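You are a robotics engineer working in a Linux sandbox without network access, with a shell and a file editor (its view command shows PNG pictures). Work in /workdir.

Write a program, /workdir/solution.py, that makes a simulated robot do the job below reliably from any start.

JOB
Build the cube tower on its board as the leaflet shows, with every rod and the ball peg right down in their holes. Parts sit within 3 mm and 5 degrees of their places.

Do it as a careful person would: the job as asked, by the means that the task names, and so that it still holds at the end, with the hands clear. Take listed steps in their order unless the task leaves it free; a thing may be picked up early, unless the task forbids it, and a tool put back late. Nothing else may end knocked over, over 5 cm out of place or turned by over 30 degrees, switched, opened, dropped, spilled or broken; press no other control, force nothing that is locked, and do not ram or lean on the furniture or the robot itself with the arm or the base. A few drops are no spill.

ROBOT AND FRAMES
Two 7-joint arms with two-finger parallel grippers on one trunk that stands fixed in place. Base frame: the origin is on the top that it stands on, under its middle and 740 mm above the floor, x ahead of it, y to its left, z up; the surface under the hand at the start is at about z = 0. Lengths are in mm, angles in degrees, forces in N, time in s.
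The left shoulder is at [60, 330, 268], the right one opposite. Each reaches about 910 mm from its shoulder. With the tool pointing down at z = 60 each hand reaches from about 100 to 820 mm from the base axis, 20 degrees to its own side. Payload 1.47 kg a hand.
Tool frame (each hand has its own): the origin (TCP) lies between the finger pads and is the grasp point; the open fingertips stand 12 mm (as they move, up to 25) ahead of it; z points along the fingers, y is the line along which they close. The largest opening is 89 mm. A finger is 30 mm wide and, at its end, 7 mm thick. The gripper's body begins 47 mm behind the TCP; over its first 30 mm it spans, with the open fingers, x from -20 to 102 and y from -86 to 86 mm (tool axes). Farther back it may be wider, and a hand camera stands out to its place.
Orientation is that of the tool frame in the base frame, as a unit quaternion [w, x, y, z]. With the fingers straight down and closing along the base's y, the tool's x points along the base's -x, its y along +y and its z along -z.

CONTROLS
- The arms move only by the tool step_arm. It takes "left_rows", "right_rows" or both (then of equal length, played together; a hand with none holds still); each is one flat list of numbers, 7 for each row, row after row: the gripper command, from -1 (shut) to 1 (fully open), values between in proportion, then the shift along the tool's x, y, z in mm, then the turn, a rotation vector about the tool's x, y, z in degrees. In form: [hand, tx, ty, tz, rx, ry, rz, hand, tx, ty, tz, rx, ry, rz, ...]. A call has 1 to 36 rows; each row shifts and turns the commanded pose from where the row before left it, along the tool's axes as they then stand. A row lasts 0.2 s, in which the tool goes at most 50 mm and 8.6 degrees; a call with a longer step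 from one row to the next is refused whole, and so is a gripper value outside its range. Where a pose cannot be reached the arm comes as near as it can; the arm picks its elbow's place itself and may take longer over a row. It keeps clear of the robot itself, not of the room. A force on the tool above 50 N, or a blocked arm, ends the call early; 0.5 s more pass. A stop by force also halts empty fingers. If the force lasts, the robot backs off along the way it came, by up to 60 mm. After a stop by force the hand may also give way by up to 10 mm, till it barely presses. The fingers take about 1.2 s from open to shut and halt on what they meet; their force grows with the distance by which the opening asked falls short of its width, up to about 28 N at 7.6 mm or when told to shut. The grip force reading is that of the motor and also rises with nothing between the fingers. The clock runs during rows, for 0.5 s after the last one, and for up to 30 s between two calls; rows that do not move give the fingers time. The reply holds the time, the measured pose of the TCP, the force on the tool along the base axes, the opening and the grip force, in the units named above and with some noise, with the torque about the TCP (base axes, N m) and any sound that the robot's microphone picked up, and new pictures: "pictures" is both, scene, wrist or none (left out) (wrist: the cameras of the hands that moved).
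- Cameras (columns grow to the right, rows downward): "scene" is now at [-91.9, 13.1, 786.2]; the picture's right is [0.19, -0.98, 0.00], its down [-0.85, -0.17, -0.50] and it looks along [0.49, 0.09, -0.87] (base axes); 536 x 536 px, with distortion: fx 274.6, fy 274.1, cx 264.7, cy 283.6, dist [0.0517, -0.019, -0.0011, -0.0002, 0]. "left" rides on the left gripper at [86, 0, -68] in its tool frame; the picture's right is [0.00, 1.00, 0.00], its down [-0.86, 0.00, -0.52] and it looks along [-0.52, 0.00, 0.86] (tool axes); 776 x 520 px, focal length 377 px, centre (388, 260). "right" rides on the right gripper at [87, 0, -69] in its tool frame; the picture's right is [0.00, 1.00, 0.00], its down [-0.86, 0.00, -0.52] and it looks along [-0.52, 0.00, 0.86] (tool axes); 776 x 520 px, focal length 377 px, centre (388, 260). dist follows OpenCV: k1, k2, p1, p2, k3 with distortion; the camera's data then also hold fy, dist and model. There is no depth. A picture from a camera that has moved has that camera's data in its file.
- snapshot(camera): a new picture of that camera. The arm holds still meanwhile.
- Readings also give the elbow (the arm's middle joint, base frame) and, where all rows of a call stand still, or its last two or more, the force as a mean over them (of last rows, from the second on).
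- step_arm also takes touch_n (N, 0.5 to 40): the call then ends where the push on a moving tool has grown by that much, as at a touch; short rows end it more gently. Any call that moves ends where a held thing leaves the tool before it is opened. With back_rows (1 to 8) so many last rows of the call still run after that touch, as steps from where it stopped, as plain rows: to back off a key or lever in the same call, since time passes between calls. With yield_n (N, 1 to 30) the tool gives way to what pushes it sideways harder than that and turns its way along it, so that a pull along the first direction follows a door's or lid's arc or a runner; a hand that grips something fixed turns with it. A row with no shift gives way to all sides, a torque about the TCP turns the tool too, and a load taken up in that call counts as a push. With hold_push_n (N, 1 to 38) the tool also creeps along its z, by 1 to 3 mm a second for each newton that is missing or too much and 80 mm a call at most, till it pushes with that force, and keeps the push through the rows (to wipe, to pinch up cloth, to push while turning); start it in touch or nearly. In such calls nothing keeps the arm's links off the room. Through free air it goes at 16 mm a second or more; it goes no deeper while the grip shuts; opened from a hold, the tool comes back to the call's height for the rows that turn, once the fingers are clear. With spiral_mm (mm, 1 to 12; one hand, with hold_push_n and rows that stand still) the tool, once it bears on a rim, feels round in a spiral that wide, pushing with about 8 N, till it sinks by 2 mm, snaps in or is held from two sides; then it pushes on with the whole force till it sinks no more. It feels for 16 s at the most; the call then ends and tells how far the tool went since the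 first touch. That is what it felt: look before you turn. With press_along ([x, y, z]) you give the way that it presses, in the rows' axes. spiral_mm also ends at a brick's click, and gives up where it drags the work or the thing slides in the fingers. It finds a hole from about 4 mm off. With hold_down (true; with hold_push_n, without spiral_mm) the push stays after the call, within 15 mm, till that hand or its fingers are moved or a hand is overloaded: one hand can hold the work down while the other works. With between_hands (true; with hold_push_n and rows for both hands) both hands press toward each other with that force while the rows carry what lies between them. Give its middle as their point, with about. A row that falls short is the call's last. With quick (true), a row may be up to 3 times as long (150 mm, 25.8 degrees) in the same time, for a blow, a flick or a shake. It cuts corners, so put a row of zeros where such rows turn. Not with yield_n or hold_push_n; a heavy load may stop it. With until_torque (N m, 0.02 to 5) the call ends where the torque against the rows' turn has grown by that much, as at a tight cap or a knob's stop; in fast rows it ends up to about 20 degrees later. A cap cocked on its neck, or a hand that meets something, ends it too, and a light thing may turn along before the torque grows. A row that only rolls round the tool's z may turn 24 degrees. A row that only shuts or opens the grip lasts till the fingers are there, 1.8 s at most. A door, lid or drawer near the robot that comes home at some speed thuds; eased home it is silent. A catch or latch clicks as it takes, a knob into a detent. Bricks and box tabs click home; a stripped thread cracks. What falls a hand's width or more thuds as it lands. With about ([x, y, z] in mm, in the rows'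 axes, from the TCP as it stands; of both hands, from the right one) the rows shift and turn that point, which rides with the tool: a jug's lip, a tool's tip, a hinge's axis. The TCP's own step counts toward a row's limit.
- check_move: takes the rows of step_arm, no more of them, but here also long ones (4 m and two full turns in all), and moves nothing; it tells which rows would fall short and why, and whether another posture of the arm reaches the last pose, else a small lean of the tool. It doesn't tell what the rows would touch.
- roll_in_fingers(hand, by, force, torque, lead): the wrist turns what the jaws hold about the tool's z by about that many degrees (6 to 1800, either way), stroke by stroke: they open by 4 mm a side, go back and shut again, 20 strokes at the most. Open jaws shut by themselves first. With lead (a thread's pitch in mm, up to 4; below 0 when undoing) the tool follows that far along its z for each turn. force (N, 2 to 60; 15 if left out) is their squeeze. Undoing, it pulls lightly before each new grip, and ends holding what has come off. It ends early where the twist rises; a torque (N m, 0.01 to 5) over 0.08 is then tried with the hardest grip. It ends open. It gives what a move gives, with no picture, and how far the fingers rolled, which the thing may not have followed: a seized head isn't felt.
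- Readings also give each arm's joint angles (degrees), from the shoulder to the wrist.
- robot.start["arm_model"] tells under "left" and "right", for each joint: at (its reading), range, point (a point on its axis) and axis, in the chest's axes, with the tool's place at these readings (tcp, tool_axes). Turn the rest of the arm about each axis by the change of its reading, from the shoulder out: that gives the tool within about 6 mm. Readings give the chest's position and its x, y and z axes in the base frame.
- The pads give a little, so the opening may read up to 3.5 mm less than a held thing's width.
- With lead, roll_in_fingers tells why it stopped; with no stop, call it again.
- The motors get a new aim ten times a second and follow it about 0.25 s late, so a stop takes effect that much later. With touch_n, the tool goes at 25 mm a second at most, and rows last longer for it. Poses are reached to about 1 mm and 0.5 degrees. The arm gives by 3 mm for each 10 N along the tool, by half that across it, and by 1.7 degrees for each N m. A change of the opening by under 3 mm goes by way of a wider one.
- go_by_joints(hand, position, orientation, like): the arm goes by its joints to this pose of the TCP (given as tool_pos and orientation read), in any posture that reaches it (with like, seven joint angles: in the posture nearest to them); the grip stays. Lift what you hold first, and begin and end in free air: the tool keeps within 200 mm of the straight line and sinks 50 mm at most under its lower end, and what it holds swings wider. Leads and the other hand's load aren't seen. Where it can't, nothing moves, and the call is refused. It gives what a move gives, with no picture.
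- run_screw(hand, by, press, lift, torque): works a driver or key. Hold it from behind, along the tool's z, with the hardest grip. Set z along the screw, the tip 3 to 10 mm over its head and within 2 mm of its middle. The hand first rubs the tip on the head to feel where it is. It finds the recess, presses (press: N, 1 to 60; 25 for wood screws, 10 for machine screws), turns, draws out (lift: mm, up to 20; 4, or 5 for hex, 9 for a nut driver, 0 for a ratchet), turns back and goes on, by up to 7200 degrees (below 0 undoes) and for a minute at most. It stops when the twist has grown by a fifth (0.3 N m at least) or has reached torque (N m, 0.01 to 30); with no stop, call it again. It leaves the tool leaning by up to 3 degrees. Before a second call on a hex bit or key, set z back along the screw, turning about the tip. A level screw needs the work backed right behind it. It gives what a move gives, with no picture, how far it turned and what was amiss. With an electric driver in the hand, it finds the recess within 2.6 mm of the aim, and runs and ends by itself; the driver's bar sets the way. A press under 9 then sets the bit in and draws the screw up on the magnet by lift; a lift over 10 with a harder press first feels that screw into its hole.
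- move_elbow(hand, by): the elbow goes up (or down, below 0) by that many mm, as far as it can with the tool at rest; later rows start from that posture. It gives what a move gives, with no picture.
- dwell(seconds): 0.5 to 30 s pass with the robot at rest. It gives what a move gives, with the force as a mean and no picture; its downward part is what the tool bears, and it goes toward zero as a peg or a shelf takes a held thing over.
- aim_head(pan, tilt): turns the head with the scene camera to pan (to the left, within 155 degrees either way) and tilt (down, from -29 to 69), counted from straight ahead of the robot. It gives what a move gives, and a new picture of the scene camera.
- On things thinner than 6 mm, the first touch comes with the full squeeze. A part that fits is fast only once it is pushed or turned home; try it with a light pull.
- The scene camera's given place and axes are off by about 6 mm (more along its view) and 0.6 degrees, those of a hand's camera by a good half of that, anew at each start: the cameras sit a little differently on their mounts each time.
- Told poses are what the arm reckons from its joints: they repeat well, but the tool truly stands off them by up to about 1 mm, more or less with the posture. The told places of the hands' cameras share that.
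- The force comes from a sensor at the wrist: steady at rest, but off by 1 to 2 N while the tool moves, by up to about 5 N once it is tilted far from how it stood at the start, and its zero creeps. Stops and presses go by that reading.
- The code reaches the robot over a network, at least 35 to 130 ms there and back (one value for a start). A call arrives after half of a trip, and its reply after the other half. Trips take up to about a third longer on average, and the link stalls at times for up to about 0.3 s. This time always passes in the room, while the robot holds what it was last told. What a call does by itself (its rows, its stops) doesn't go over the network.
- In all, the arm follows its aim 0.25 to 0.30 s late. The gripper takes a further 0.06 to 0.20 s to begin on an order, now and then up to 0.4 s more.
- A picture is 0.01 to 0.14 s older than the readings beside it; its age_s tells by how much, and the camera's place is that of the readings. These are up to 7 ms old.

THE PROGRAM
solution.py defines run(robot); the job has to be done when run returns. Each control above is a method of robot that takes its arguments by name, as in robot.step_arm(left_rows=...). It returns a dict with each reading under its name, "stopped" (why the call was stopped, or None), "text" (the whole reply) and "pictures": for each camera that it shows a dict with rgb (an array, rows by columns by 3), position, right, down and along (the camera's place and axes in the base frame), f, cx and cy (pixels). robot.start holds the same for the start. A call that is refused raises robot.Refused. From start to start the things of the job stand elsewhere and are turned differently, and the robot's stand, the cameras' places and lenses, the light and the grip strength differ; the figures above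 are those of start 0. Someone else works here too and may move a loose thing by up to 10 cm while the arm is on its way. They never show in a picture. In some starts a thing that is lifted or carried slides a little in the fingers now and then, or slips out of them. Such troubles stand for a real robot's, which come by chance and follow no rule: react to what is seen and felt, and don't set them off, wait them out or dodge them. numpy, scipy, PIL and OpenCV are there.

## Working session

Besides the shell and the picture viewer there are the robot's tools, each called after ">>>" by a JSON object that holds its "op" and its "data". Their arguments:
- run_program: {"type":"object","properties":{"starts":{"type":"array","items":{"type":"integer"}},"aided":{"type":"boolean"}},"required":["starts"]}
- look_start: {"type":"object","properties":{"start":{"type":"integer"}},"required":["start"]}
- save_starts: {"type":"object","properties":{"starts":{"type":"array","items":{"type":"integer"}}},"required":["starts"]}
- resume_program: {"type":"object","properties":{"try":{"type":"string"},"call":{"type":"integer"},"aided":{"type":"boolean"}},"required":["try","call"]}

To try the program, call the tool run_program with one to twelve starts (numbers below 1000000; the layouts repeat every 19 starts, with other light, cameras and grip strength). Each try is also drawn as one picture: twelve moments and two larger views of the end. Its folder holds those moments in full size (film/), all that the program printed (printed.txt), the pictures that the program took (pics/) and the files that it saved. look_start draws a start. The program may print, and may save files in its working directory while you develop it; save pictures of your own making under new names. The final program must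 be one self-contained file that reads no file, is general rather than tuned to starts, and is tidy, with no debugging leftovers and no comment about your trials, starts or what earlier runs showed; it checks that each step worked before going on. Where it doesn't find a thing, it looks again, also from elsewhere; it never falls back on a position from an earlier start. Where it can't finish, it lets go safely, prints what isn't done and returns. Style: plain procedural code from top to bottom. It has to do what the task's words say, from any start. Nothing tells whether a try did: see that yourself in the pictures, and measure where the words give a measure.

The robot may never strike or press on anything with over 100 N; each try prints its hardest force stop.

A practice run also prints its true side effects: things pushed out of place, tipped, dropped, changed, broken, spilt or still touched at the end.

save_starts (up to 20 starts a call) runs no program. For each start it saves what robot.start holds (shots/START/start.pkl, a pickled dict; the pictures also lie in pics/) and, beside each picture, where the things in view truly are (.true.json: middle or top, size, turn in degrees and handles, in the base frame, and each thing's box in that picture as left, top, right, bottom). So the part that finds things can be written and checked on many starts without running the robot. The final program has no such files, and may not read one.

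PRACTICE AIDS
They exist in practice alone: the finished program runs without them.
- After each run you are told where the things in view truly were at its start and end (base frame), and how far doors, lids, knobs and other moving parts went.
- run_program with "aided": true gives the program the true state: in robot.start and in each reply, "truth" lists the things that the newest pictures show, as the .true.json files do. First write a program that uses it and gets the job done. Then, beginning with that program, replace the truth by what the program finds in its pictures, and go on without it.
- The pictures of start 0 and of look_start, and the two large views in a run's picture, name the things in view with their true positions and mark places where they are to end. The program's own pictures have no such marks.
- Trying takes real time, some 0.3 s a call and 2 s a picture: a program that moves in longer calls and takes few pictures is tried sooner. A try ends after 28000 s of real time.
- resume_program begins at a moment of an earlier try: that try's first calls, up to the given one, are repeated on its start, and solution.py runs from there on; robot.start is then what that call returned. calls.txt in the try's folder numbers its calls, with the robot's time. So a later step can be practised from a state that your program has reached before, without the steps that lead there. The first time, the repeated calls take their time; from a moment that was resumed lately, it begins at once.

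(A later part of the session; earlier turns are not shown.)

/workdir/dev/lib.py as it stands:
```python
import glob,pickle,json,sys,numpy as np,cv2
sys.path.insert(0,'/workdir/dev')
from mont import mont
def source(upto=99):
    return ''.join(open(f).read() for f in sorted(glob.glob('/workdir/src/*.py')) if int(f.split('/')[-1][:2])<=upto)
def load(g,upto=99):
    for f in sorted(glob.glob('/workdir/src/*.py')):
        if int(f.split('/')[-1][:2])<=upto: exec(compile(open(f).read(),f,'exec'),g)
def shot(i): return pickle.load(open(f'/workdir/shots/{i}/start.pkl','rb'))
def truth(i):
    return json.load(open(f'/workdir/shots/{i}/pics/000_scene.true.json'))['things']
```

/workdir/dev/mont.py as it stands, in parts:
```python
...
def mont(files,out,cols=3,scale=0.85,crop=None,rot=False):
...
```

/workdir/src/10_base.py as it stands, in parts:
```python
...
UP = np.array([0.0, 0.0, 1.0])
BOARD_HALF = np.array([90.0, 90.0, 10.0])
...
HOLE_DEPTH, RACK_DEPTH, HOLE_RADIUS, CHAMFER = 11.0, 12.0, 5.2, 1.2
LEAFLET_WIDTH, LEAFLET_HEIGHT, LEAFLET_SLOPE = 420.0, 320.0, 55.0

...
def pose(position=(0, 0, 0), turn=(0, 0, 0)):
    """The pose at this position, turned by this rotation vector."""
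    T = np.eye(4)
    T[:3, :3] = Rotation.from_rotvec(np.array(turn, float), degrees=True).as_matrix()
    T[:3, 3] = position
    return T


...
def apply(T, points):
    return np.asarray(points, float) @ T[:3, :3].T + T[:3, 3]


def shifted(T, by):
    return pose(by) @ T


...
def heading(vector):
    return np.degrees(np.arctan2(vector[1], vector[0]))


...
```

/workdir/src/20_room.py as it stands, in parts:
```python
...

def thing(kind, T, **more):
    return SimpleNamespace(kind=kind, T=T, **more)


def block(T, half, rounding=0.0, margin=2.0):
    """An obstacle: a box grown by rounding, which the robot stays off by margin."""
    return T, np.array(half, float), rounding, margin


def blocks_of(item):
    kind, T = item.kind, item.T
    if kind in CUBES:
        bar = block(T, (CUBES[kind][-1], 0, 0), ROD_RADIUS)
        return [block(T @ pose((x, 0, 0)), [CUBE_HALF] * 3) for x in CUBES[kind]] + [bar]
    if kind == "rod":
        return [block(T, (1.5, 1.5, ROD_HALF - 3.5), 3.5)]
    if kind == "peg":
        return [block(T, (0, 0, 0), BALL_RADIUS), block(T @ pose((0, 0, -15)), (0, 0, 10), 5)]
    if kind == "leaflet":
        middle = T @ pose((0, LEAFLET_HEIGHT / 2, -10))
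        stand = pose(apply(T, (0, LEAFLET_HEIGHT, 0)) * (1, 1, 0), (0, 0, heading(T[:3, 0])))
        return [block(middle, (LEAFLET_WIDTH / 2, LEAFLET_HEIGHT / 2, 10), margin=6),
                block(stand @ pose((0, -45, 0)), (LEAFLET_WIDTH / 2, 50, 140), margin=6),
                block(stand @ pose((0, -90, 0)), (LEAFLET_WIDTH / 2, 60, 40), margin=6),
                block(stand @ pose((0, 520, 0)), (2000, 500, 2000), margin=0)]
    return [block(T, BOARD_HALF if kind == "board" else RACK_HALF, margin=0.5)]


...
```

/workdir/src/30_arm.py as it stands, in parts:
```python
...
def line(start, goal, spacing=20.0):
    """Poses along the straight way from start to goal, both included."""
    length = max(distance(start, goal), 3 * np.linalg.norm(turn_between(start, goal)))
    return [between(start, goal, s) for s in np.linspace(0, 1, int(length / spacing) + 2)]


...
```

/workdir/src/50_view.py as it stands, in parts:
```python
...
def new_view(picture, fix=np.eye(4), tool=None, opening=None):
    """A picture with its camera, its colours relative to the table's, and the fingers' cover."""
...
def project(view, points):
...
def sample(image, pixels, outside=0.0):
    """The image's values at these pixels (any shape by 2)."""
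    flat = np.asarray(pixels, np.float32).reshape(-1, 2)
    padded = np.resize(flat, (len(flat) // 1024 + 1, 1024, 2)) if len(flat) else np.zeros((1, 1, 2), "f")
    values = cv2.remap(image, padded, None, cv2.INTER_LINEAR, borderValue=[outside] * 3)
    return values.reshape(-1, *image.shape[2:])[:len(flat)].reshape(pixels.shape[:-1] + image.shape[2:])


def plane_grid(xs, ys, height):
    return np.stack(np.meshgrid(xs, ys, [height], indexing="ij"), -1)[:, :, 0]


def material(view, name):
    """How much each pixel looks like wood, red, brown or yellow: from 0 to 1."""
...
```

View /workdir/start0/pics/000_scene.png

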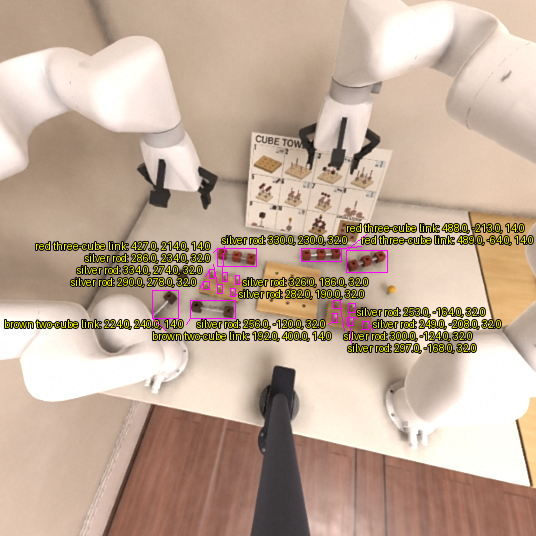

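View /workdir/start0/pics/000_right.png

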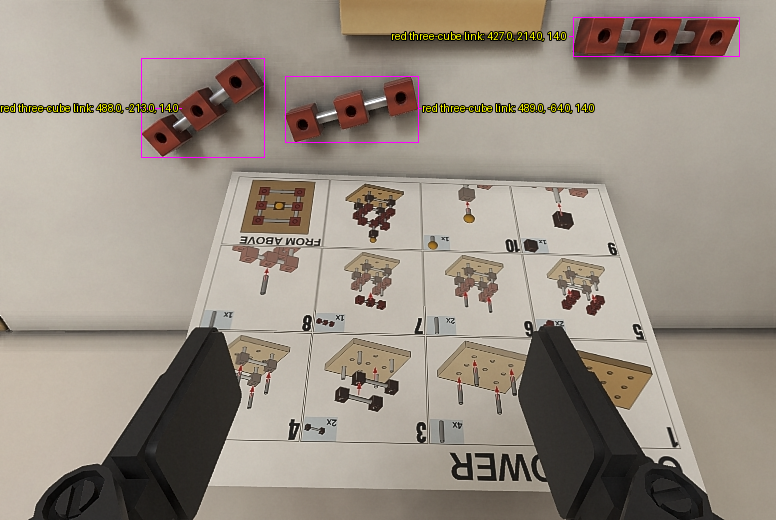

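```bash
cd /workdir; cat dev/mont.py; ls v | head -50; ls runs/004_start2; python3 - <<'E'
import json
for i in (0,2,6):
    print(i)
    for t in json.load(open(f'/workdir/shots/{i}/pics/000_scene.true.json'))['things']: print('  ',{k:v for k,v in t.items() if k not in('box',)})
E
```

```text
import sys
from PIL import Image, ImageDraw
def mont(files,out,cols=3,scale=0.85,crop=None,rot=False):
    ims=[Image.open(f).convert('RGB') if isinstance(f,str) else Image.fromarray(f) for f in files]
    if crop: ims=[i.crop(crop) for i in ims]
    if rot: ims=[i.rotate(180) for i in ims]
    w=int(max(i.width for i in ims)*scale);h=int(max(i.height for i in ims)*scale)
    W=Image.new('RGB',(cols*w,((len(ims)+cols-1)//cols)*h))
    for k,i in enumerate(ims):
        i=i.resize((int(i.width*scale),int(i.height*scale)),Image.LANCZOS)
        ImageDraw.Draw(i).text((3,3),files[k].split('/')[-1] if isinstance(files[k],str) else str(k),fill=(0,255,0))
        W.paste(i,((k%cols)*w,(k//cols)*h))
    W.save(out)
if __name__=='__main__':
    mont(sys.argv[4:],sys.argv[1],int(sys.argv[2]),float(sys.argv[3]))
a.png
b.png
c.png
h0.png
h1.png
h2.png
calls.txt
film
film.png
log.pkl
pics
printed.txt
solution.py
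0
   {'name': 'silver rod', 'centre': [290.0, 278.0, 32.0], 'size': [10.0, 10.0, 48.0], 'yaw': -95.0, 'tilt': 0, 'foot_top_z': [8.0, 56.0]}
   {'name': 'silver rod', 'centre': [286.0, 234.0, 32.0], 'size': [10.0, 10.0, 48.0], 'yaw': -95.0, 'tilt': 0, 'foot_top_z': [8.0, 56.0]}
   {'name': 'silver rod', 'centre': [282.0, 190.0, 32.0], 'size': [10.0, 10.0, 48.0], 'yaw': -95.0, 'tilt': 0, 'foot_top_z': [8.0, 56.0]}
   {'name': 'silver rod', 'centre': [334.0, 274.0, 32.0], 'size': [10.0, 10.0, 48.0], 'yaw': -95.0, 'tilt': 0, 'foot_top_z': [8.0, 56.0]}
   {'name': 'brown two-cube link', 'centre': [224.0, 240.0, 14.0], 'size': [128.0, 28.0, 28.0], 'yaw': 90.0, 'tilt': 0, 'foot_top_z': [0.0, 28.0]}
   {'name': 'brown two-cube link', 'centre': [192.0, 400.0, 14.0], 'size': [128.0, 28.0, 28.0], 'yaw': 156.0, 'tilt': 0, 'foot_top_z': [0.0, 28.0]}
   {'name': 'silver rod', 'centre': [330.0, 230.0, 32.0], 'size': [10.0, 10.0, 48.0], 'yaw': -95.0, 'tilt': 0, 'foot_top_z': [8.0, 56.0]}
   {'name': 'silver rod', 'centre': [326.0, 186.0, 32.0], 'size': [10.0, 10.0, 48.0], 'yaw': -95.0, 'tilt': 0, 'foot_top_z': [8.0, 56.0]}
   {'name': 'silver rod', 'centre': [256.0, -120.0, 32.0], 'size': [10.0, 10.0, 48.0], 'yaw': -94.0, 'tilt': 0, 'foot_top_z': [8.0, 56.0]}
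   {'name': 'silver rod', 'centre': [253.0, -164.0, 32.0], 'size': [10.0, 10.0, 48.0], 'yaw': -94.0, 'tilt': 0, 'foot_top_z': [8.0, 56.0]}
   {'name': 'red three-cube link', 'centre': [489.0, -64.0, 14.0], 'size': [128.0, 28.0, 28.0], 'yaw': -76.0, 'tilt': 0, 'foot_top_z': [0.0, 28.0]}
   {'name': 'red three-cube link', 'centre': [488.0, -213.0, 14.0], 'size': [128.0, 28.0, 28.0], 'yaw': 121.0, 'tilt': 0, 'foot_top_z': [0.0, 28.0]}
   {'name': 'silver rod', 'centre': [249.0, -208.0, 32.0], 'size': [10.0, 10.0, 48.0], 'yaw': -94.0, 'tilt': 0, 'foot_top_z': [8.0, 56.0]}
   {'name': 'silver rod', 'centre': [300.0, -124.0, 32.0], 'size': [10.0, 10.0, 48.0], 'yaw': -94.0, 'tilt': 0, 'foot_top_z': [8.0, 56.0]}
   {'name': 'red three-cube link', 'centre': [427.0, 214.0, 14.0], 'size': [128.0, 28.0, 28.0], 'yaw': -91.0, 'tilt': 0, 'foot_top_z': [0.0, 28.0]}
   {'name': 'silver rod', 'centre': [297.0, -168.0, 32.0], 'size': [10.0, 10.0, 48.0], 'yaw': -94.0, 'tilt': 0, 'foot_top_z': [8.0, 56.0]}
2
   {'name': 'brown two-cube link', 'centre': [358.0, 188.0, 14.0], 'size': [128.0, 28.0, 28.0], 'yaw': 106.0, 'tilt': 0, 'foot_top_z': [0.0, 28.0]}
   {'name': 'brown two-cube link', 'centre': [444.0, 192.0, 14.0], 'size': [128.0, 28.0, 28.0], 'yaw': -77.0, 'tilt': 0, 'foot_top_z': [0.0, 28.0]}
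   {'name': 'silver rod', 'centre': [200.0, -241.0, 32.0], 'size': [10.0, 10.0, 48.0], 'yaw': -69.0, 'tilt': 0, 'foot_top_z': [8.0, 56.0]}
   {'name': 'silver rod', 'centre': [216.0, -282.0, 32.0], 'size': [10.0, 10.0, 48.0], 'yaw': -69.0, 'tilt': 0, 'foot_top_z': [8.0, 56.0]}
   {'name': 'red three-cube link', 'centre': [358.0, -304.0, 14.0], 'size': [128.0, 28.0, 28.0], 'yaw': -80.0, 'tilt': 0, 'foot_top_z': [0.0, 28.0]}
   {'name': 'red three-cube link', 'centre': [446.0, -281.0, 14.0], 'size': [128.0, 28.0, 28.0], 'yaw': -65.0, 'tilt': 0, 'foot_top_z': [0.0, 28.0]}
   {'name': 'silver rod', 'centre': [232.0, -323.0, 32.0], 'size': [10.0, 10.0, 48.0], 'yaw': -69.0, 'tilt': 0, 'foot_top_z': [8.0, 56.0]}
   {'name': 'red three-cube link', 'centre': [448.0, -106.0, 14.0], 'size': [128.0, 28.0, 28.0], 'yaw': -138.0, 'tilt': 0, 'foot_top_z': [0.0, 28.0]}
   {'name': 'silver rod', 'centre': [257.0, -266.0, 32.0], 'size': [10.0, 10.0, 48.0], 'yaw': -69.0, 'tilt': 0, 'foot_top_z': [8.0, 56.0]}
   {'name': 'brown cube', 'centre': [376.0, 318.0, 14.0], 'size': [28.0, 28.0, 28.0], 'yaw': 121.0, 'tilt': 0, 'foot_top_z': [0.0, 28.0]}
   {'name': 'yellow ball peg', 'centre': [273.0, -307.0, 29.0], 'size': [24.0, 24.0, 42.0], 'yaw': -69.0, 'tilt': 0, 'foot_top_z': [8.0, 50.0]}
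   {'name': 'leaflet', 'centre': [614.0, -80.0, 133.0], 'size': [420.0, 193.0, 265.0], 'yaw': -90.0, 'tilt': 0, 'foot_top_z': [0.0, 265.0]}
   {'name': 'tower board', 'centre': [285.0, -80.0, 10.0], 'size': [180.0, 180.0, 20.0], 'yaw': -90.0, 'tilt': 0, 'foot_top_z': [0.0, 20.0]}
   {'name': 'rod rack', 'centre': [237.0, -274.0, 10.0], 'size': [132.0, 80.0, 20.0], 'yaw': -69.0, 'tilt': 0, 'foot_top_z': [0.0, 20.0]}
   {'name': 'rod rack', 'centre': [209.0, 117.0, 10.0], 'size': [132.0, 80.0, 20.0], 'yaw': -122.0, 'tilt': 0, 'foot_top_z': [0.0, 20.0]}
6
   {'name': 'silver rod', 'centre': [109.0, 35.0, 32.0], 'size': [10.0, 10.0, 48.0], 'yaw': -93.0, 'tilt': 0, 'foot_top_z': [8.0, 56.0]}
   {'name': 'silver rod', 'centre': [106.0, -9.0, 32.0], 'size': [10.0, 10.0, 48.0], 'yaw': -93.0, 'tilt': 0, 'foot_top_z': [8.0, 56.0]}
   {'name': 'silver rod', 'centre': [104.0, -53.0, 32.0], 'size': [10.0, 10.0, 48.0], 'yaw': -93.0, 'tilt': 0, 'foot_top_z': [8.0, 56.0]}
   {'name': 'silver rod', 'centre': [153.0, 32.0, 32.0], 'size': [10.0, 10.0, 48.0], 'yaw': -93.0, 'tilt': 0, 'foot_top_z': [8.0, 56.0]}
   {'name': 'brown two-cube link', 'centre': [82.0, 196.0, 14.0], 'size': [128.0, 28.0, 28.0], 'yaw': -161.0, 'tilt': 0, 'foot_top_z': [0.0, 28.0]}
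   {'name': 'brown two-cube link', 'centre': [485.0, 173.0, 14.0], 'size': [128.0, 28.0, 28.0], 'yaw': 43.0, 'tilt': 0, 'foot_top_z': [0.0, 28.0]}
   {'name': 'silver rod', 'centre': [150.0, -12.0, 32.0], 'size': [10.0, 10.0, 48.0], 'yaw': -93.0, 'tilt': 0, 'foot_top_z': [8.0, 56.0]}
   {'name': 'silver rod', 'centre': [147.0, -56.0, 32.0], 'size': [10.0, 10.0, 48.0], 'yaw': -93.0, 'tilt': 0, 'foot_top_z': [8.0, 56.0]}
   {'name': 'silver rod', 'centre': [203.0, -296.0, 32.0], 'size': [10.0, 10.0, 48.0], 'yaw': -67.0, 'tilt': 0, 'foot_top_z': [8.0, 56.0]}
   {'name': 'silver rod', 'centre': [220.0, -337.0, 32.0], 'size': [10.0, 10.0, 48.0], 'yaw': -67.0, 'tilt': 0, 'foot_top_z': [8.0, 56.0]}
   {'name': 'red three-cube link', 'centre': [395.0, -376.0, 14.0], 'size': [128.0, 28.0, 28.0], 'yaw': 93.0, 'tilt': 0, 'foot_top_z': [0.0, 28.0]}
   {'name': 'red three-cube link', 'centre': [489.0, -485.0, 14.0], 'size': [128.0, 28.0, 28.0], 'yaw': -124.0, 'tilt': 0, 'foot_top_z': [0.0, 28.0]}
   {'name': 'silver rod', 'centre': [237.0, -377.0, 32.0], 'size': [10.0, 10.0, 48.0], 'yaw': -67.0, 'tilt': 0, 'foot_top_z': [8.0, 56.0]}
   {'name': 'silver rod', 'centre': [243.0, -279.0, 32.0], 'size': [10.0, 10.0, 48.0], 'yaw': -67.0, 'tilt': 0, 'foot_top_z': [8.0, 56.0]}
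   {'name': 'red three-cube link', 'centre': [435.0, -84.0, 14.0], 'size': [128.0, 28.0, 28.0], 'yaw': 81.0, 'tilt': 0, 'foot_top_z': [0.0, 28.0]}
   {'name': 'silver rod', 'centre': [260.0, -320.0, 32.0], 'size': [10.0, 10.0, 48.0], 'yaw': -67.0, 'tilt': 0, 'foot_top_z': [8.0, 56.0]}
```

```bash
cd /workdir; df -h . | tail -1; ls runs/004_start2/pics | head -5; head -c 600 runs/004_start2/calls.txt; cat runs/004_start2/pics/$(ls runs/004_start2/pics | grep json | sed -n 3p); python3 - <<'E'
import pickle
L=pickle.load(open('/workdir/runs/004_start2/log.pkl','rb'))
r=L[8][1]
for k,v in r.items():
    if k not in('pictures','truth'): print(k,':',str(v)[:900])
for tag,r in L:
    if r['pictures'] and tag!='start':
        print({k:(v if k!='rgb' else v.shape) for k,v in list(r['pictures'].values())[0].items()});break
E
```

```text
/dev/vda        252G  1.7G   80G   3% /
000_left.json
000_left.png
000_right.json
000_right.png
000_scene.json
1 1.0 s step_arm
2 4.3 s step_arm
3 5.5 s step_arm
4 8.8 s step_arm
5 10.6 s step_arm
6 12.5 s step_arm
7 14.1 s step_arm
8 15.6 s step_arm
9 16.9 s step_arm
10 18.1 s step_arm
11 20.3 s step_arm
12 21.6 s step_arm
13 23.3 s step_arm
14 25.3 s step_arm
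15 27.4 s step_arm
16 29.4 s step_arm
17 31.2 s step_arm
18 32.6 s step_arm
19 34.9 s step_arm
20 35.9 s step_arm
21 37.4 s step_arm
22 38.7 s step_arm
23 40.0 s step_arm
24 41.2 s step_arm
25 43.3 s step_arm
26 44.5 s step_arm
27 46.7 s step_arm
28 48.8 s step_arm
29 50.9 s step_arm
30 52.9 s step_arm
31 55.3 s step_arm
32 56.8 s step_arm
33 58{"position": [-84.0, 5.1, 793.7], "right": [0.0667, -0.9978, 0.0], "down": [-0.8107, -0.0542, -0.583], "along": [0.5817, 0.0389, -0.8125], "f": 231.8, "cx": 264.7, "cy": 283.6, "fy": 231.5, "dist": [0.0517, -0.019, -0.0011, -0.0002, 0], "model": "radial", "age_s": 0.09}stopped : None
text : t: 15.6
left_tool_pos: [340.2, 290.1, 319.7]
left_orientation: [-0.001, 0.708, -0.707, 0.0]
left_force: [0.3, 0.1, 0.0]
left_mean force: [0.12, 0.06, -0.11]
left_torque: [-0.02, 0.05, 0.0]
left_opening: 60.0
left_finger_force: 0.0
left_joint angles: [15.3, -39.0, -5.0, 135.5, -3.3, 83.3, -78.1]
left_elbow: [-77.0, 372.0, 528.9]
right_tool_pos: [241.3, -225.0, 54.0]
right_orientation: [-0.001, 0.501, 0.866, 0.0]
right_force: [0.0, -0.1, -0.1]
right_mean force: [-0.05, -0.03, -0.04]
right_torque: [0.01, 0.02, 0.0]
right_opening: 10.0
right_finger_force: 25.2
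right_joint angles: [46.8, -37.0, -26.8, 179.4, -26.3, 37.4, -73.7]
right_elbow: [-18.0, -446.8, 530.0]
right joints allow a turn about the tool's z of: [250.0, -130.0]
chest position: [-0.0, 0.1, 268.0]
chest axes: [[1.0, 0.0, 0.0], [0.0, 1.0, 0.0], [0.0, 0.0, 1.0]]
head pan, tilt: [3.8, 54.3]
t : 15.6
left_tool_pos : [340.2, 290.1, 319.7]
left_orientation : [-0.001, 0.708, -0.707, 0.0]
left_force : [0.3, 0.1, 0.0]
left_mean force : [0.12, 0.06, -0.11]
left_torque : [-0.02, 0.05, 0.0]
left_opening : 60.0
left_finger_force : 0.0
left_joint angles : [15.3, -39.0, -5.0, 135.5, -3.3, 83.3, -78.1]
left_elbow : [-77.0, 372.0, 528.9]
right_tool_pos : [241.3, -225.0, 54.0]
right_orientation : [-0.001, 0.501, 0.866, 0.0]
right_force : [0.0, -0.1, -0.1]
right_mean force : [-0.05, -0.03, -0.04]
right_torque : [0.01, 0.02, 0.0]
right_opening : 10.0
right_finger_force : 25.2
right_joint angles : [46.8, -37.0, -26.8, 179.4, -26.3, 37.4, -73.7]
right_elbow : [-18.0, -446.8, 530.0]
right joints allow a turn about the tool's z of : [250.0, -130.0]
chest position : [-0.0, 0.1, 268.0]
chest axes : [[1.0, 0.0, 0.0], [0.0, 1.0, 0.0], [0.0, 0.0, 1.0]]
head pan, tilt : [3.8, 54.3]
{'position': array([ 198.7, -150.6,  193.4]), 'right': array([ 0.8667,  0.4989, -0.0011]), 'down': array([ 0.4282, -0.7426,  0.5149]), 'along': array([ 0.2561, -0.4467, -0.8572]), 'f': 377.3, 'cx': 388.0, 'cy': 260.0, 'age_s': 0.084, 'rgb': (520, 776, 3)}
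```

```bash
cd /workdir/dev; cat > t_leaf0.py <<'E'
from lib import *
load(globals(),50)
ims=[]
for i in (2,7,8,10,15):
    s=shot(i)
    t=[t for t in truth(i) if t['name']=='leaflet'][0]
    print(i,t['centre'],t['size'],t['yaw'],t['foot_top_z'],s['left_tool_pos'],s['right_tool_pos'])
    cx,cy,cz=t['centre']
    T=pose((cx,cy,0),(0,0,t['yaw']))@pose((0,-96.5+4,2),(55,0,0))
    for cam in ('scene','right'):
        v=new_view(s['pictures'][cam])
        us,vs=np.meshgrid(np.arange(-250,250,1.),np.arange(360,-40,-1.))
        P=apply(T,np.stack([us,vs,0*us],-1))
        im=sample(s['pictures'][cam]['rgb'],project(v,P))
        ims.append(np.ascontiguousarray(im))
mont(ims[:8],'../v/a.png',4,0.95)
E
python3 t_leaf0.py
```

```text
2 [614.0, -80.0, 133.0] [420.0, 193.0, 265.0] -90.0 [0.0, 265.0] [415.1, 205.5, 293.1] [418.4, -197.7, 277.2]
7 [682.0, -72.0, 133.0] [420.0, 193.0, 265.0] -90.0 [0.0, 265.0] [402.6, 228.0, 305.5] [665.2, -330.3, 216.2]
8 [651.0, -9.0, 133.0] [420.0, 193.0, 265.0] -91.0 [0.0, 265.0] [378.8, 362.3, 337.5] [459.7, -51.1, 249.3]
10 [661.0, -80.0, 133.0] [420.0, 193.0, 265.0] -87.0 [0.0, 265.0] [436.1, 155.3, 282.7] [399.6, -232.6, 301.9]
15 [605.0, -159.0, 133.0] [420.0, 193.0, 265.0] -93.0 [0.0, 265.0] [387.9, 54.3, 326.4] [458.9, -290.2, 270.7]
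```

View /workdir/v/a.png

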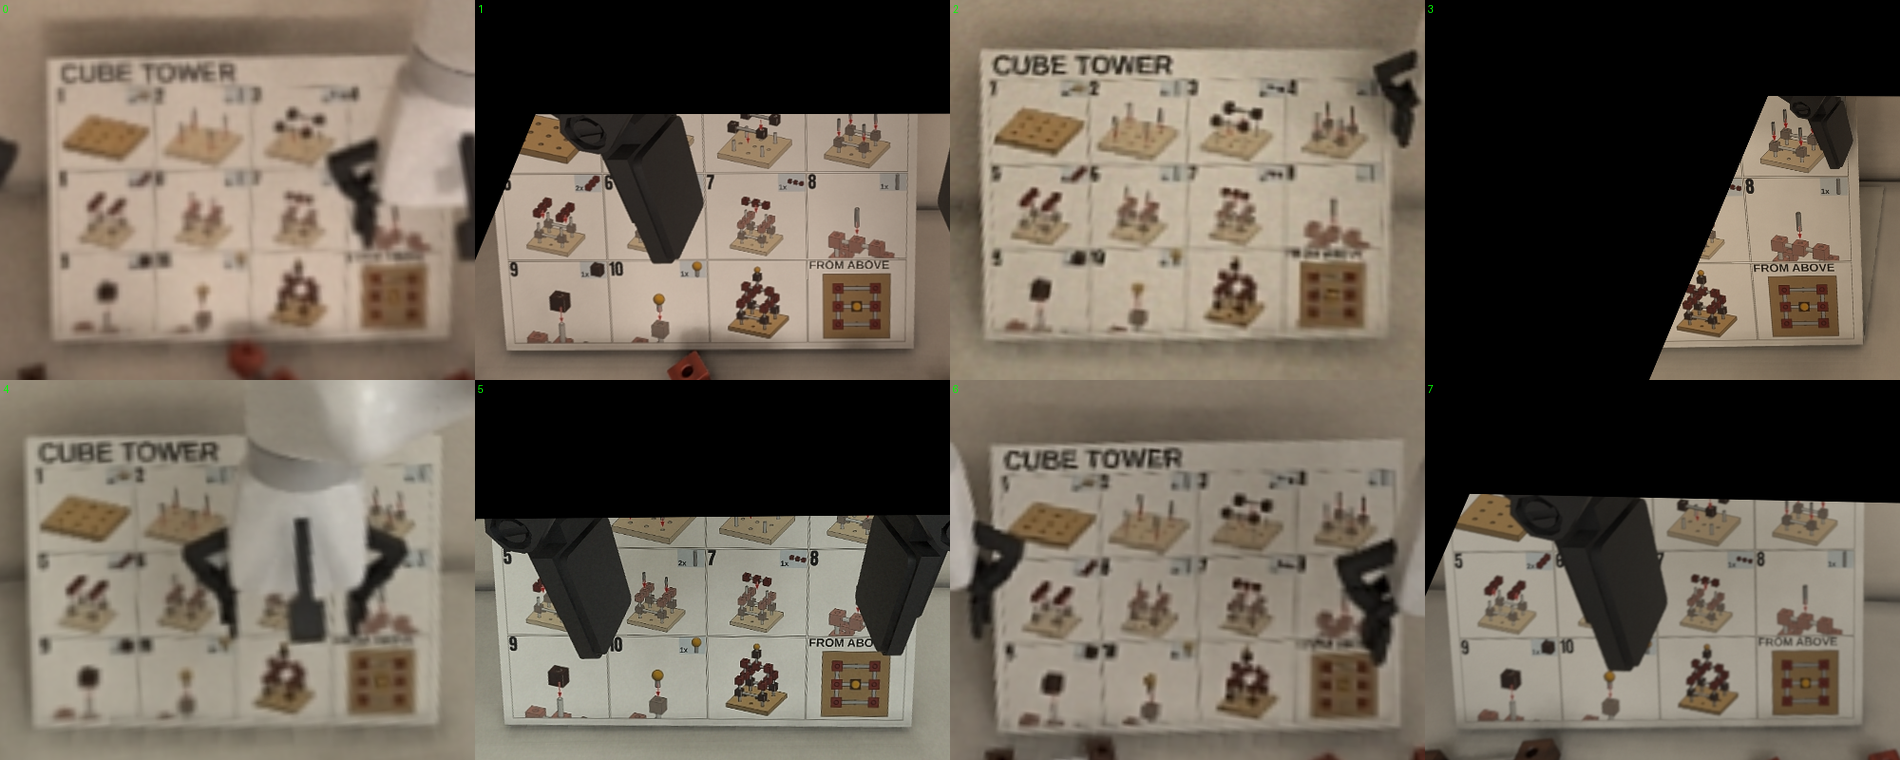

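```bash
cd /workdir/dev; cat > t_leaf1.py <<'E'
from lib import *
load(globals(),50)
s=shot(0);v=new_view(s['pictures']['right'])
# corners picked in the picture: bottom right (as the robot sees it), bottom left, top left
px=np.array([[233,172],[604,184],[704,493]],float)
def res(p):
    T=pose((p[0],p[1],p[5]),(0,0,p[2]))@pose(turn=(p[3],0,0))
    return np.r_[(project(v,apply(T,[(210,0,0),(-210,0,0),(-210,p[4],0)]))-px).ravel(),(p[5]+p[4]*np.sin(np.radians(p[3]))-265)*0.3]
r=least_squares(res,[550,0,-90,60,297,2]);print(r.x.round(1),r.fun.round(1))
p=r.x;T=pose((p[0],p[1],p[5]),(0,0,p[2]))@pose(turn=(p[3],0,0))
us,vs=np.meshgrid(np.arange(-230,230,.33333),np.arange(320,-20,-.33333))
im=np.ascontiguousarray(sample(s['pictures']['right']['rgb'],project(v,apply(T,np.stack([us,vs,0*us],-1)))))
for u in range(-200,201,50): cv2.putText(im,str(u),((u+230)*3-10,15),0,.5,(0,255,0));cv2.line(im,((u+230)*3,18),((u+230)*3,30),(0,255,0))
for w in range(0,301,50): cv2.putText(im,str(w),(0,(320-w)*3),0,.5,(0,255,0));cv2.line(im,(30,(320-w)*3),(45,(320-w)*3),(0,255,0))
cv2.imwrite('../v/a.png',im[...,::-1])
E
python3 t_leaf1.py
```

```text
[562.9   4.7 -91.8  59.6 299.7   2.4] [-0.1 -0.1 -0.1  0.1  0.2  0.2 -1.2]
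```

View /workdir/v/a.png

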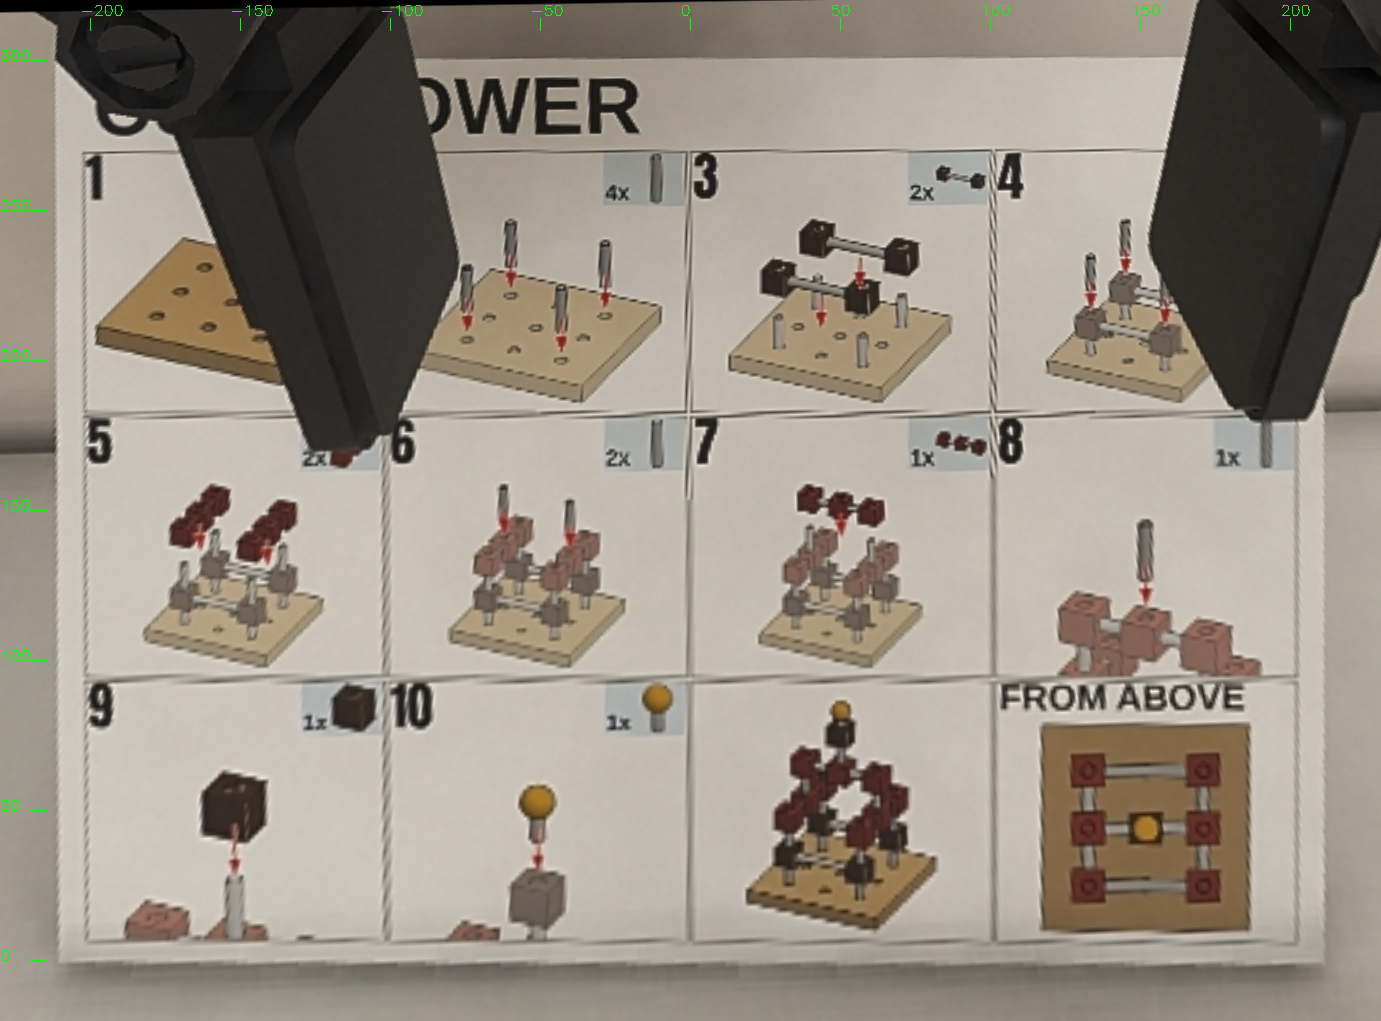

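```bash
cd /workdir; python3 - <<'E'
import re
p='src/10_base.py';s=open(p).read()
s=s.replace("LEAFLET_WIDTH, LEAFLET_HEIGHT, LEAFLET_SLOPE = 420.0, 320.0, 55.0",
"""LEAFLET_WIDTH, LEAFLET_HEIGHT, LEAFLET_SLOPE = 420.0, 300.0, 60.0
LEAFLET_COLUMNS, LEAFLET_ROWS = np.linspace(-202, 202, 5), np.linspace(6, 270, 4)  # its grid""")
open(p,'w').write(s)
p='src/20_room.py';s=open(p).read()
old=s[s.index('    if kind == "leaflet":'):s.index('    return [block(T, BOARD_HALF')]
new='''    if kind == "leaflet":
        sheet = T @ SHEET @ pose((0, LEAFLET_HEIGHT / 2, -10))
        return [block(sheet, (LEAFLET_WIDTH / 2, LEAFLET_HEIGHT / 2, 10), margin=6),
                block(T @ pose((0, 135, 0)), (LEAFLET_WIDTH / 2, 65, 100), margin=6),
                block(T @ pose((0, 690, 0)), (2000, 500, 2000), margin=0)]
'''
s=s.replace(old,new)
s=s.replace('''def thing(kind, T, **more):''','''SHEET = pose((0, 0, 3), (LEAFLET_SLOPE, 0, 0))  # from the middle of the leaflet's front edge


def thing(kind, T, **more):''')
open(p,'w').write(s)
E
cat > src/55_match.py <<'E'
# ---------------------------------------------------------------- finding patterns

def patch(half_x, half_y, height, hollow=None, spacing=2.0):
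    """Points that fill a level rectangle; with hollow, only a border this wide."""
    points = plane_grid(*(np.linspace(-half, half, int(2 * half / spacing) + 1)
                          for half in (half_x, half_y)), height).reshape(-1, 3)
    if hollow is None:
        return points
    return points[(np.abs(points[:, :2]) >= (half_x - hollow, half_y - hollow)).any(1)]


def copies(points, places):
    return (np.asarray(places, float)[:, None] + points).reshape(-1, 3)


def match(view, area, step, yaws, layers):
    """Scores a pattern at each yaw and place in an area (x from, x to, y from, y to).

    A layer of the pattern is a picture, points at one height, and the weight of their mean.
    """
    xs, ys = np.arange(area[0], area[1], step), np.arange(area[2], area[3], step)
    scores = np.zeros((len(yaws), len(xs), len(ys)), np.float32)
    for image, points, weight in layers:
        reach = int(np.linalg.norm(points[:, :2], axis=1).max() / step) + 1
        wider = [axis[0] + step * np.arange(-reach, len(axis) + reach) for axis in (xs, ys)]
        flat = sample(image, project(view, plane_grid(*wider, points[0, 2])))
        for score, yaw in zip(scores, yaws):
            cells = np.round(apply(pose(turn=(0, 0, yaw)), points)[:, :2] / step).astype(int)
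            kernel = np.zeros((2 * reach + 1, 2 * reach + 1), np.float32)
            np.add.at(kernel, tuple(cells.T + reach), weight / len(points))
            score += cv2.filter2D(flat, -1, kernel)[reach:-reach, reach:-reach]
    return SimpleNamespace(scores=scores, xs=xs, ys=ys, yaws=yaws)


def peaks(found, least, apart=20.0, most=12):
    """The best places of a match, as (score, pose on the table), best first."""
    best, yaw = found.scores.max(0), found.scores.argmax(0)
    results = []
    while best.max() > least and len(results) < most:
        i, j = np.unravel_index(best.argmax(), best.shape)
        place = pose((found.xs[i], found.ys[j], 0), (0, 0, found.yaws[yaw[i, j]]))
        results.append((float(best[i, j]), place))
        best[np.hypot(found.xs[:, None] - found.xs[i], found.ys - found.ys[j]) < apart] = -np.inf
    return results


def find_board(view):
    wood = material(view, "wood")
    layers = [(wood, patch(85, 85, 20), 1), (wood, patch(118, 118, 20, hollow=22), -1)]
    for _, T in peaks(match(view, (150, 650, -400, 400), 4, np.arange(-45, 45, 5), layers), 0.6):
        return thing("board", shifted(T, UP * BOARD_HALF[2]))
    return None


def find_leaflet(view):
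    """The leaflet shows as a light sheet with a darker drawing in each cell of its grid."""
    shade = np.clip(-np.log(view.rgb[..., 2]), -0.1, 0.8)
    cell, layers = np.array([50.5, 44.0, 0.0]), []
    for row in LEAFLET_ROWS[:-1] + 34:
        line_up = apply(SHEET, (0, row, 0))
        drawings = copies(patch(12, 0, 0), [line_up + (u + 50.5, 0, 0) for u in LEAFLET_COLUMNS[:-1]])
        borders = copies(patch(4, 0, 0), [line_up + (u, 0, 0) for u in LEAFLET_COLUMNS])
        above = patch(200, 0, 0) + apply(SHEET, (0, row + 40, 0))
        layers += [(shade, drawings, 1), (shade, borders, -0.6), (shade, above, -0.4)]
    found = peaks(match(view, (350, 800, -450, 450), 4, np.arange(-110, -69, 4), layers), 0.3, 40, 2)
    view.debug = [(round(s, 2), T[:2, 3], round(heading(T[:3, 0]))) for s, T in found]
    return thing("leaflet", found[0][1]) if found else None


def find_wall(view):
    """The y of the dark line where the table meets the wall on the left, or None."""
    ys = np.arange(380, 900, 3.0)
    pixels = project(view, plane_grid(np.arange(200, 740, 6.0), ys, 0))
    light = np.log(sample(view.rgb, pixels, outside=1.0).mean(2))
    groove = np.median(np.minimum(light[:, :-16], light[:, 16:]) - light[:, 8:-8], 0)
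    return ys[8 + groove.argmax()] if groove.max() > 0.2 else None


E
cd dev; cat > t_scene.py <<'E'
from lib import *
import time
load(globals(),55)
for i in range(19):
    t=time.time()
    v=new_view(shot(i)['pictures']['scene'])
    b=find_board(v);l=find_leaflet(v);w=find_wall(v)
    tr=[(np.round(apply(pose(t['centre'],(0,0,t['yaw'])),(0,-96.5,0))[:2]),t['yaw']) for t in truth(i) if t['name']=='leaflet']
    print(i,b.T[:2,3],round(heading(b.T[:3,0])),w and w-b.T[1,3],v.debug,tr,round(time.time()-t,2))
E
python3 t_scene.py
```

```text
0 [334.  16.] 0 607.0 [(1.33, array([570.,  14.]), -98), (1.15, array([590., 110.]), -98)] [] 0.36
1 [338.  20.] 0 None [(1.08, array([594.,  50.]), -94), (0.99, array([602., 154.]), -94)] [] 0.35
2 [290. -92.] 0 592.0 [(1.08, array([530., -94.]), -90), (1.06, array([514.,   2.]), -86)] [(array([518., -80.]), -90.0)] 0.35
3 [334. -84.] 0 605.0 [(1.1, array([ 474., -222.]), -78), (1.07, array([ 586., -114.]), -98)] [] 0.35
4 [338. -80.] 0 607.0 [(1.17, array([626., 102.]), -98), (0.98, array([750., 110.]), -98)] [] 0.35
5 [ 334. -124.] 0 600.0 [(1.4, array([ 530., -162.]), -94), (1.19, array([ 510., -258.]), -90)] [] 0.35
6 [ 286. -124.] 0 603.0 [(1.2, array([ 502., -122.]), -94), (0.98, array([ 502., -326.]), -82)] [] 0.35
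7 [334. -28.] 0 612.0 [(1.37, array([594., -62.]), -98), (1.24, array([610.,  34.]), -94)] [(array([586., -72.]), -90.0)] 0.35
8 [326.  20.] 0 609.0 [(1.44, array([550.,   2.]), -98), (1.22, array([570., 102.]), -102)] [(array([555.,  -7.]), -91.0)] 0.35
9 [338. -80.] 0 604.0 [(1.24, array([594.,  78.]), -94), (1.14, array([582., 174.]), -86)] [] 0.36
10 [326. -92.] 0 598.0 [(1.39, array([554., -90.]), -94), (1.25, array([562.,   6.]), -94)] [(array([565., -85.]), -87.0)] 0.35
11 [326. -76.] 0 588.0 [(1.67, array([ 578., -110.]), -94), (1.46, array([578., -10.]), -94)] [] 0.35
12 [346. -76.] 0 609.0 [(1.22, array([610., -62.]), -74), (1.2, array([598.,  54.]), -90)] [] 0.35
13 [334. 120.] 0 None [(1.21, array([586., 126.]), -98), (1.02, array([734., 118.]), -110)] [] 0.35
14 [338. -84.] 0 599.0 [(1.2, array([ 578., -110.]), -102), (1.06, array([ 558., -210.]), -102)] [] 0.35
15 [ 282. -136.] 0 597.0 [(1.35, array([530., -54.]), -98), (1.32, array([ 538., -170.]), -86)] [(array([ 509., -154.]), -93.0)] 0.35
16 [ 334. -132.] 0 605.0 [(1.43, array([ 570., -122.]), -98), (1.24, array([586., -34.]), -94)] [] 0.35
17 [330. -84.] 0 593.0 [(1.48, array([ 538., -118.]), -86), (1.3, array([ 510., -214.]), -82)] [] 0.35
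18 [282. -20.] 0 604.0 [(1.57, array([530.,   6.]), -90), (1.32, array([526., 106.]), -94)] [] 0.36
```

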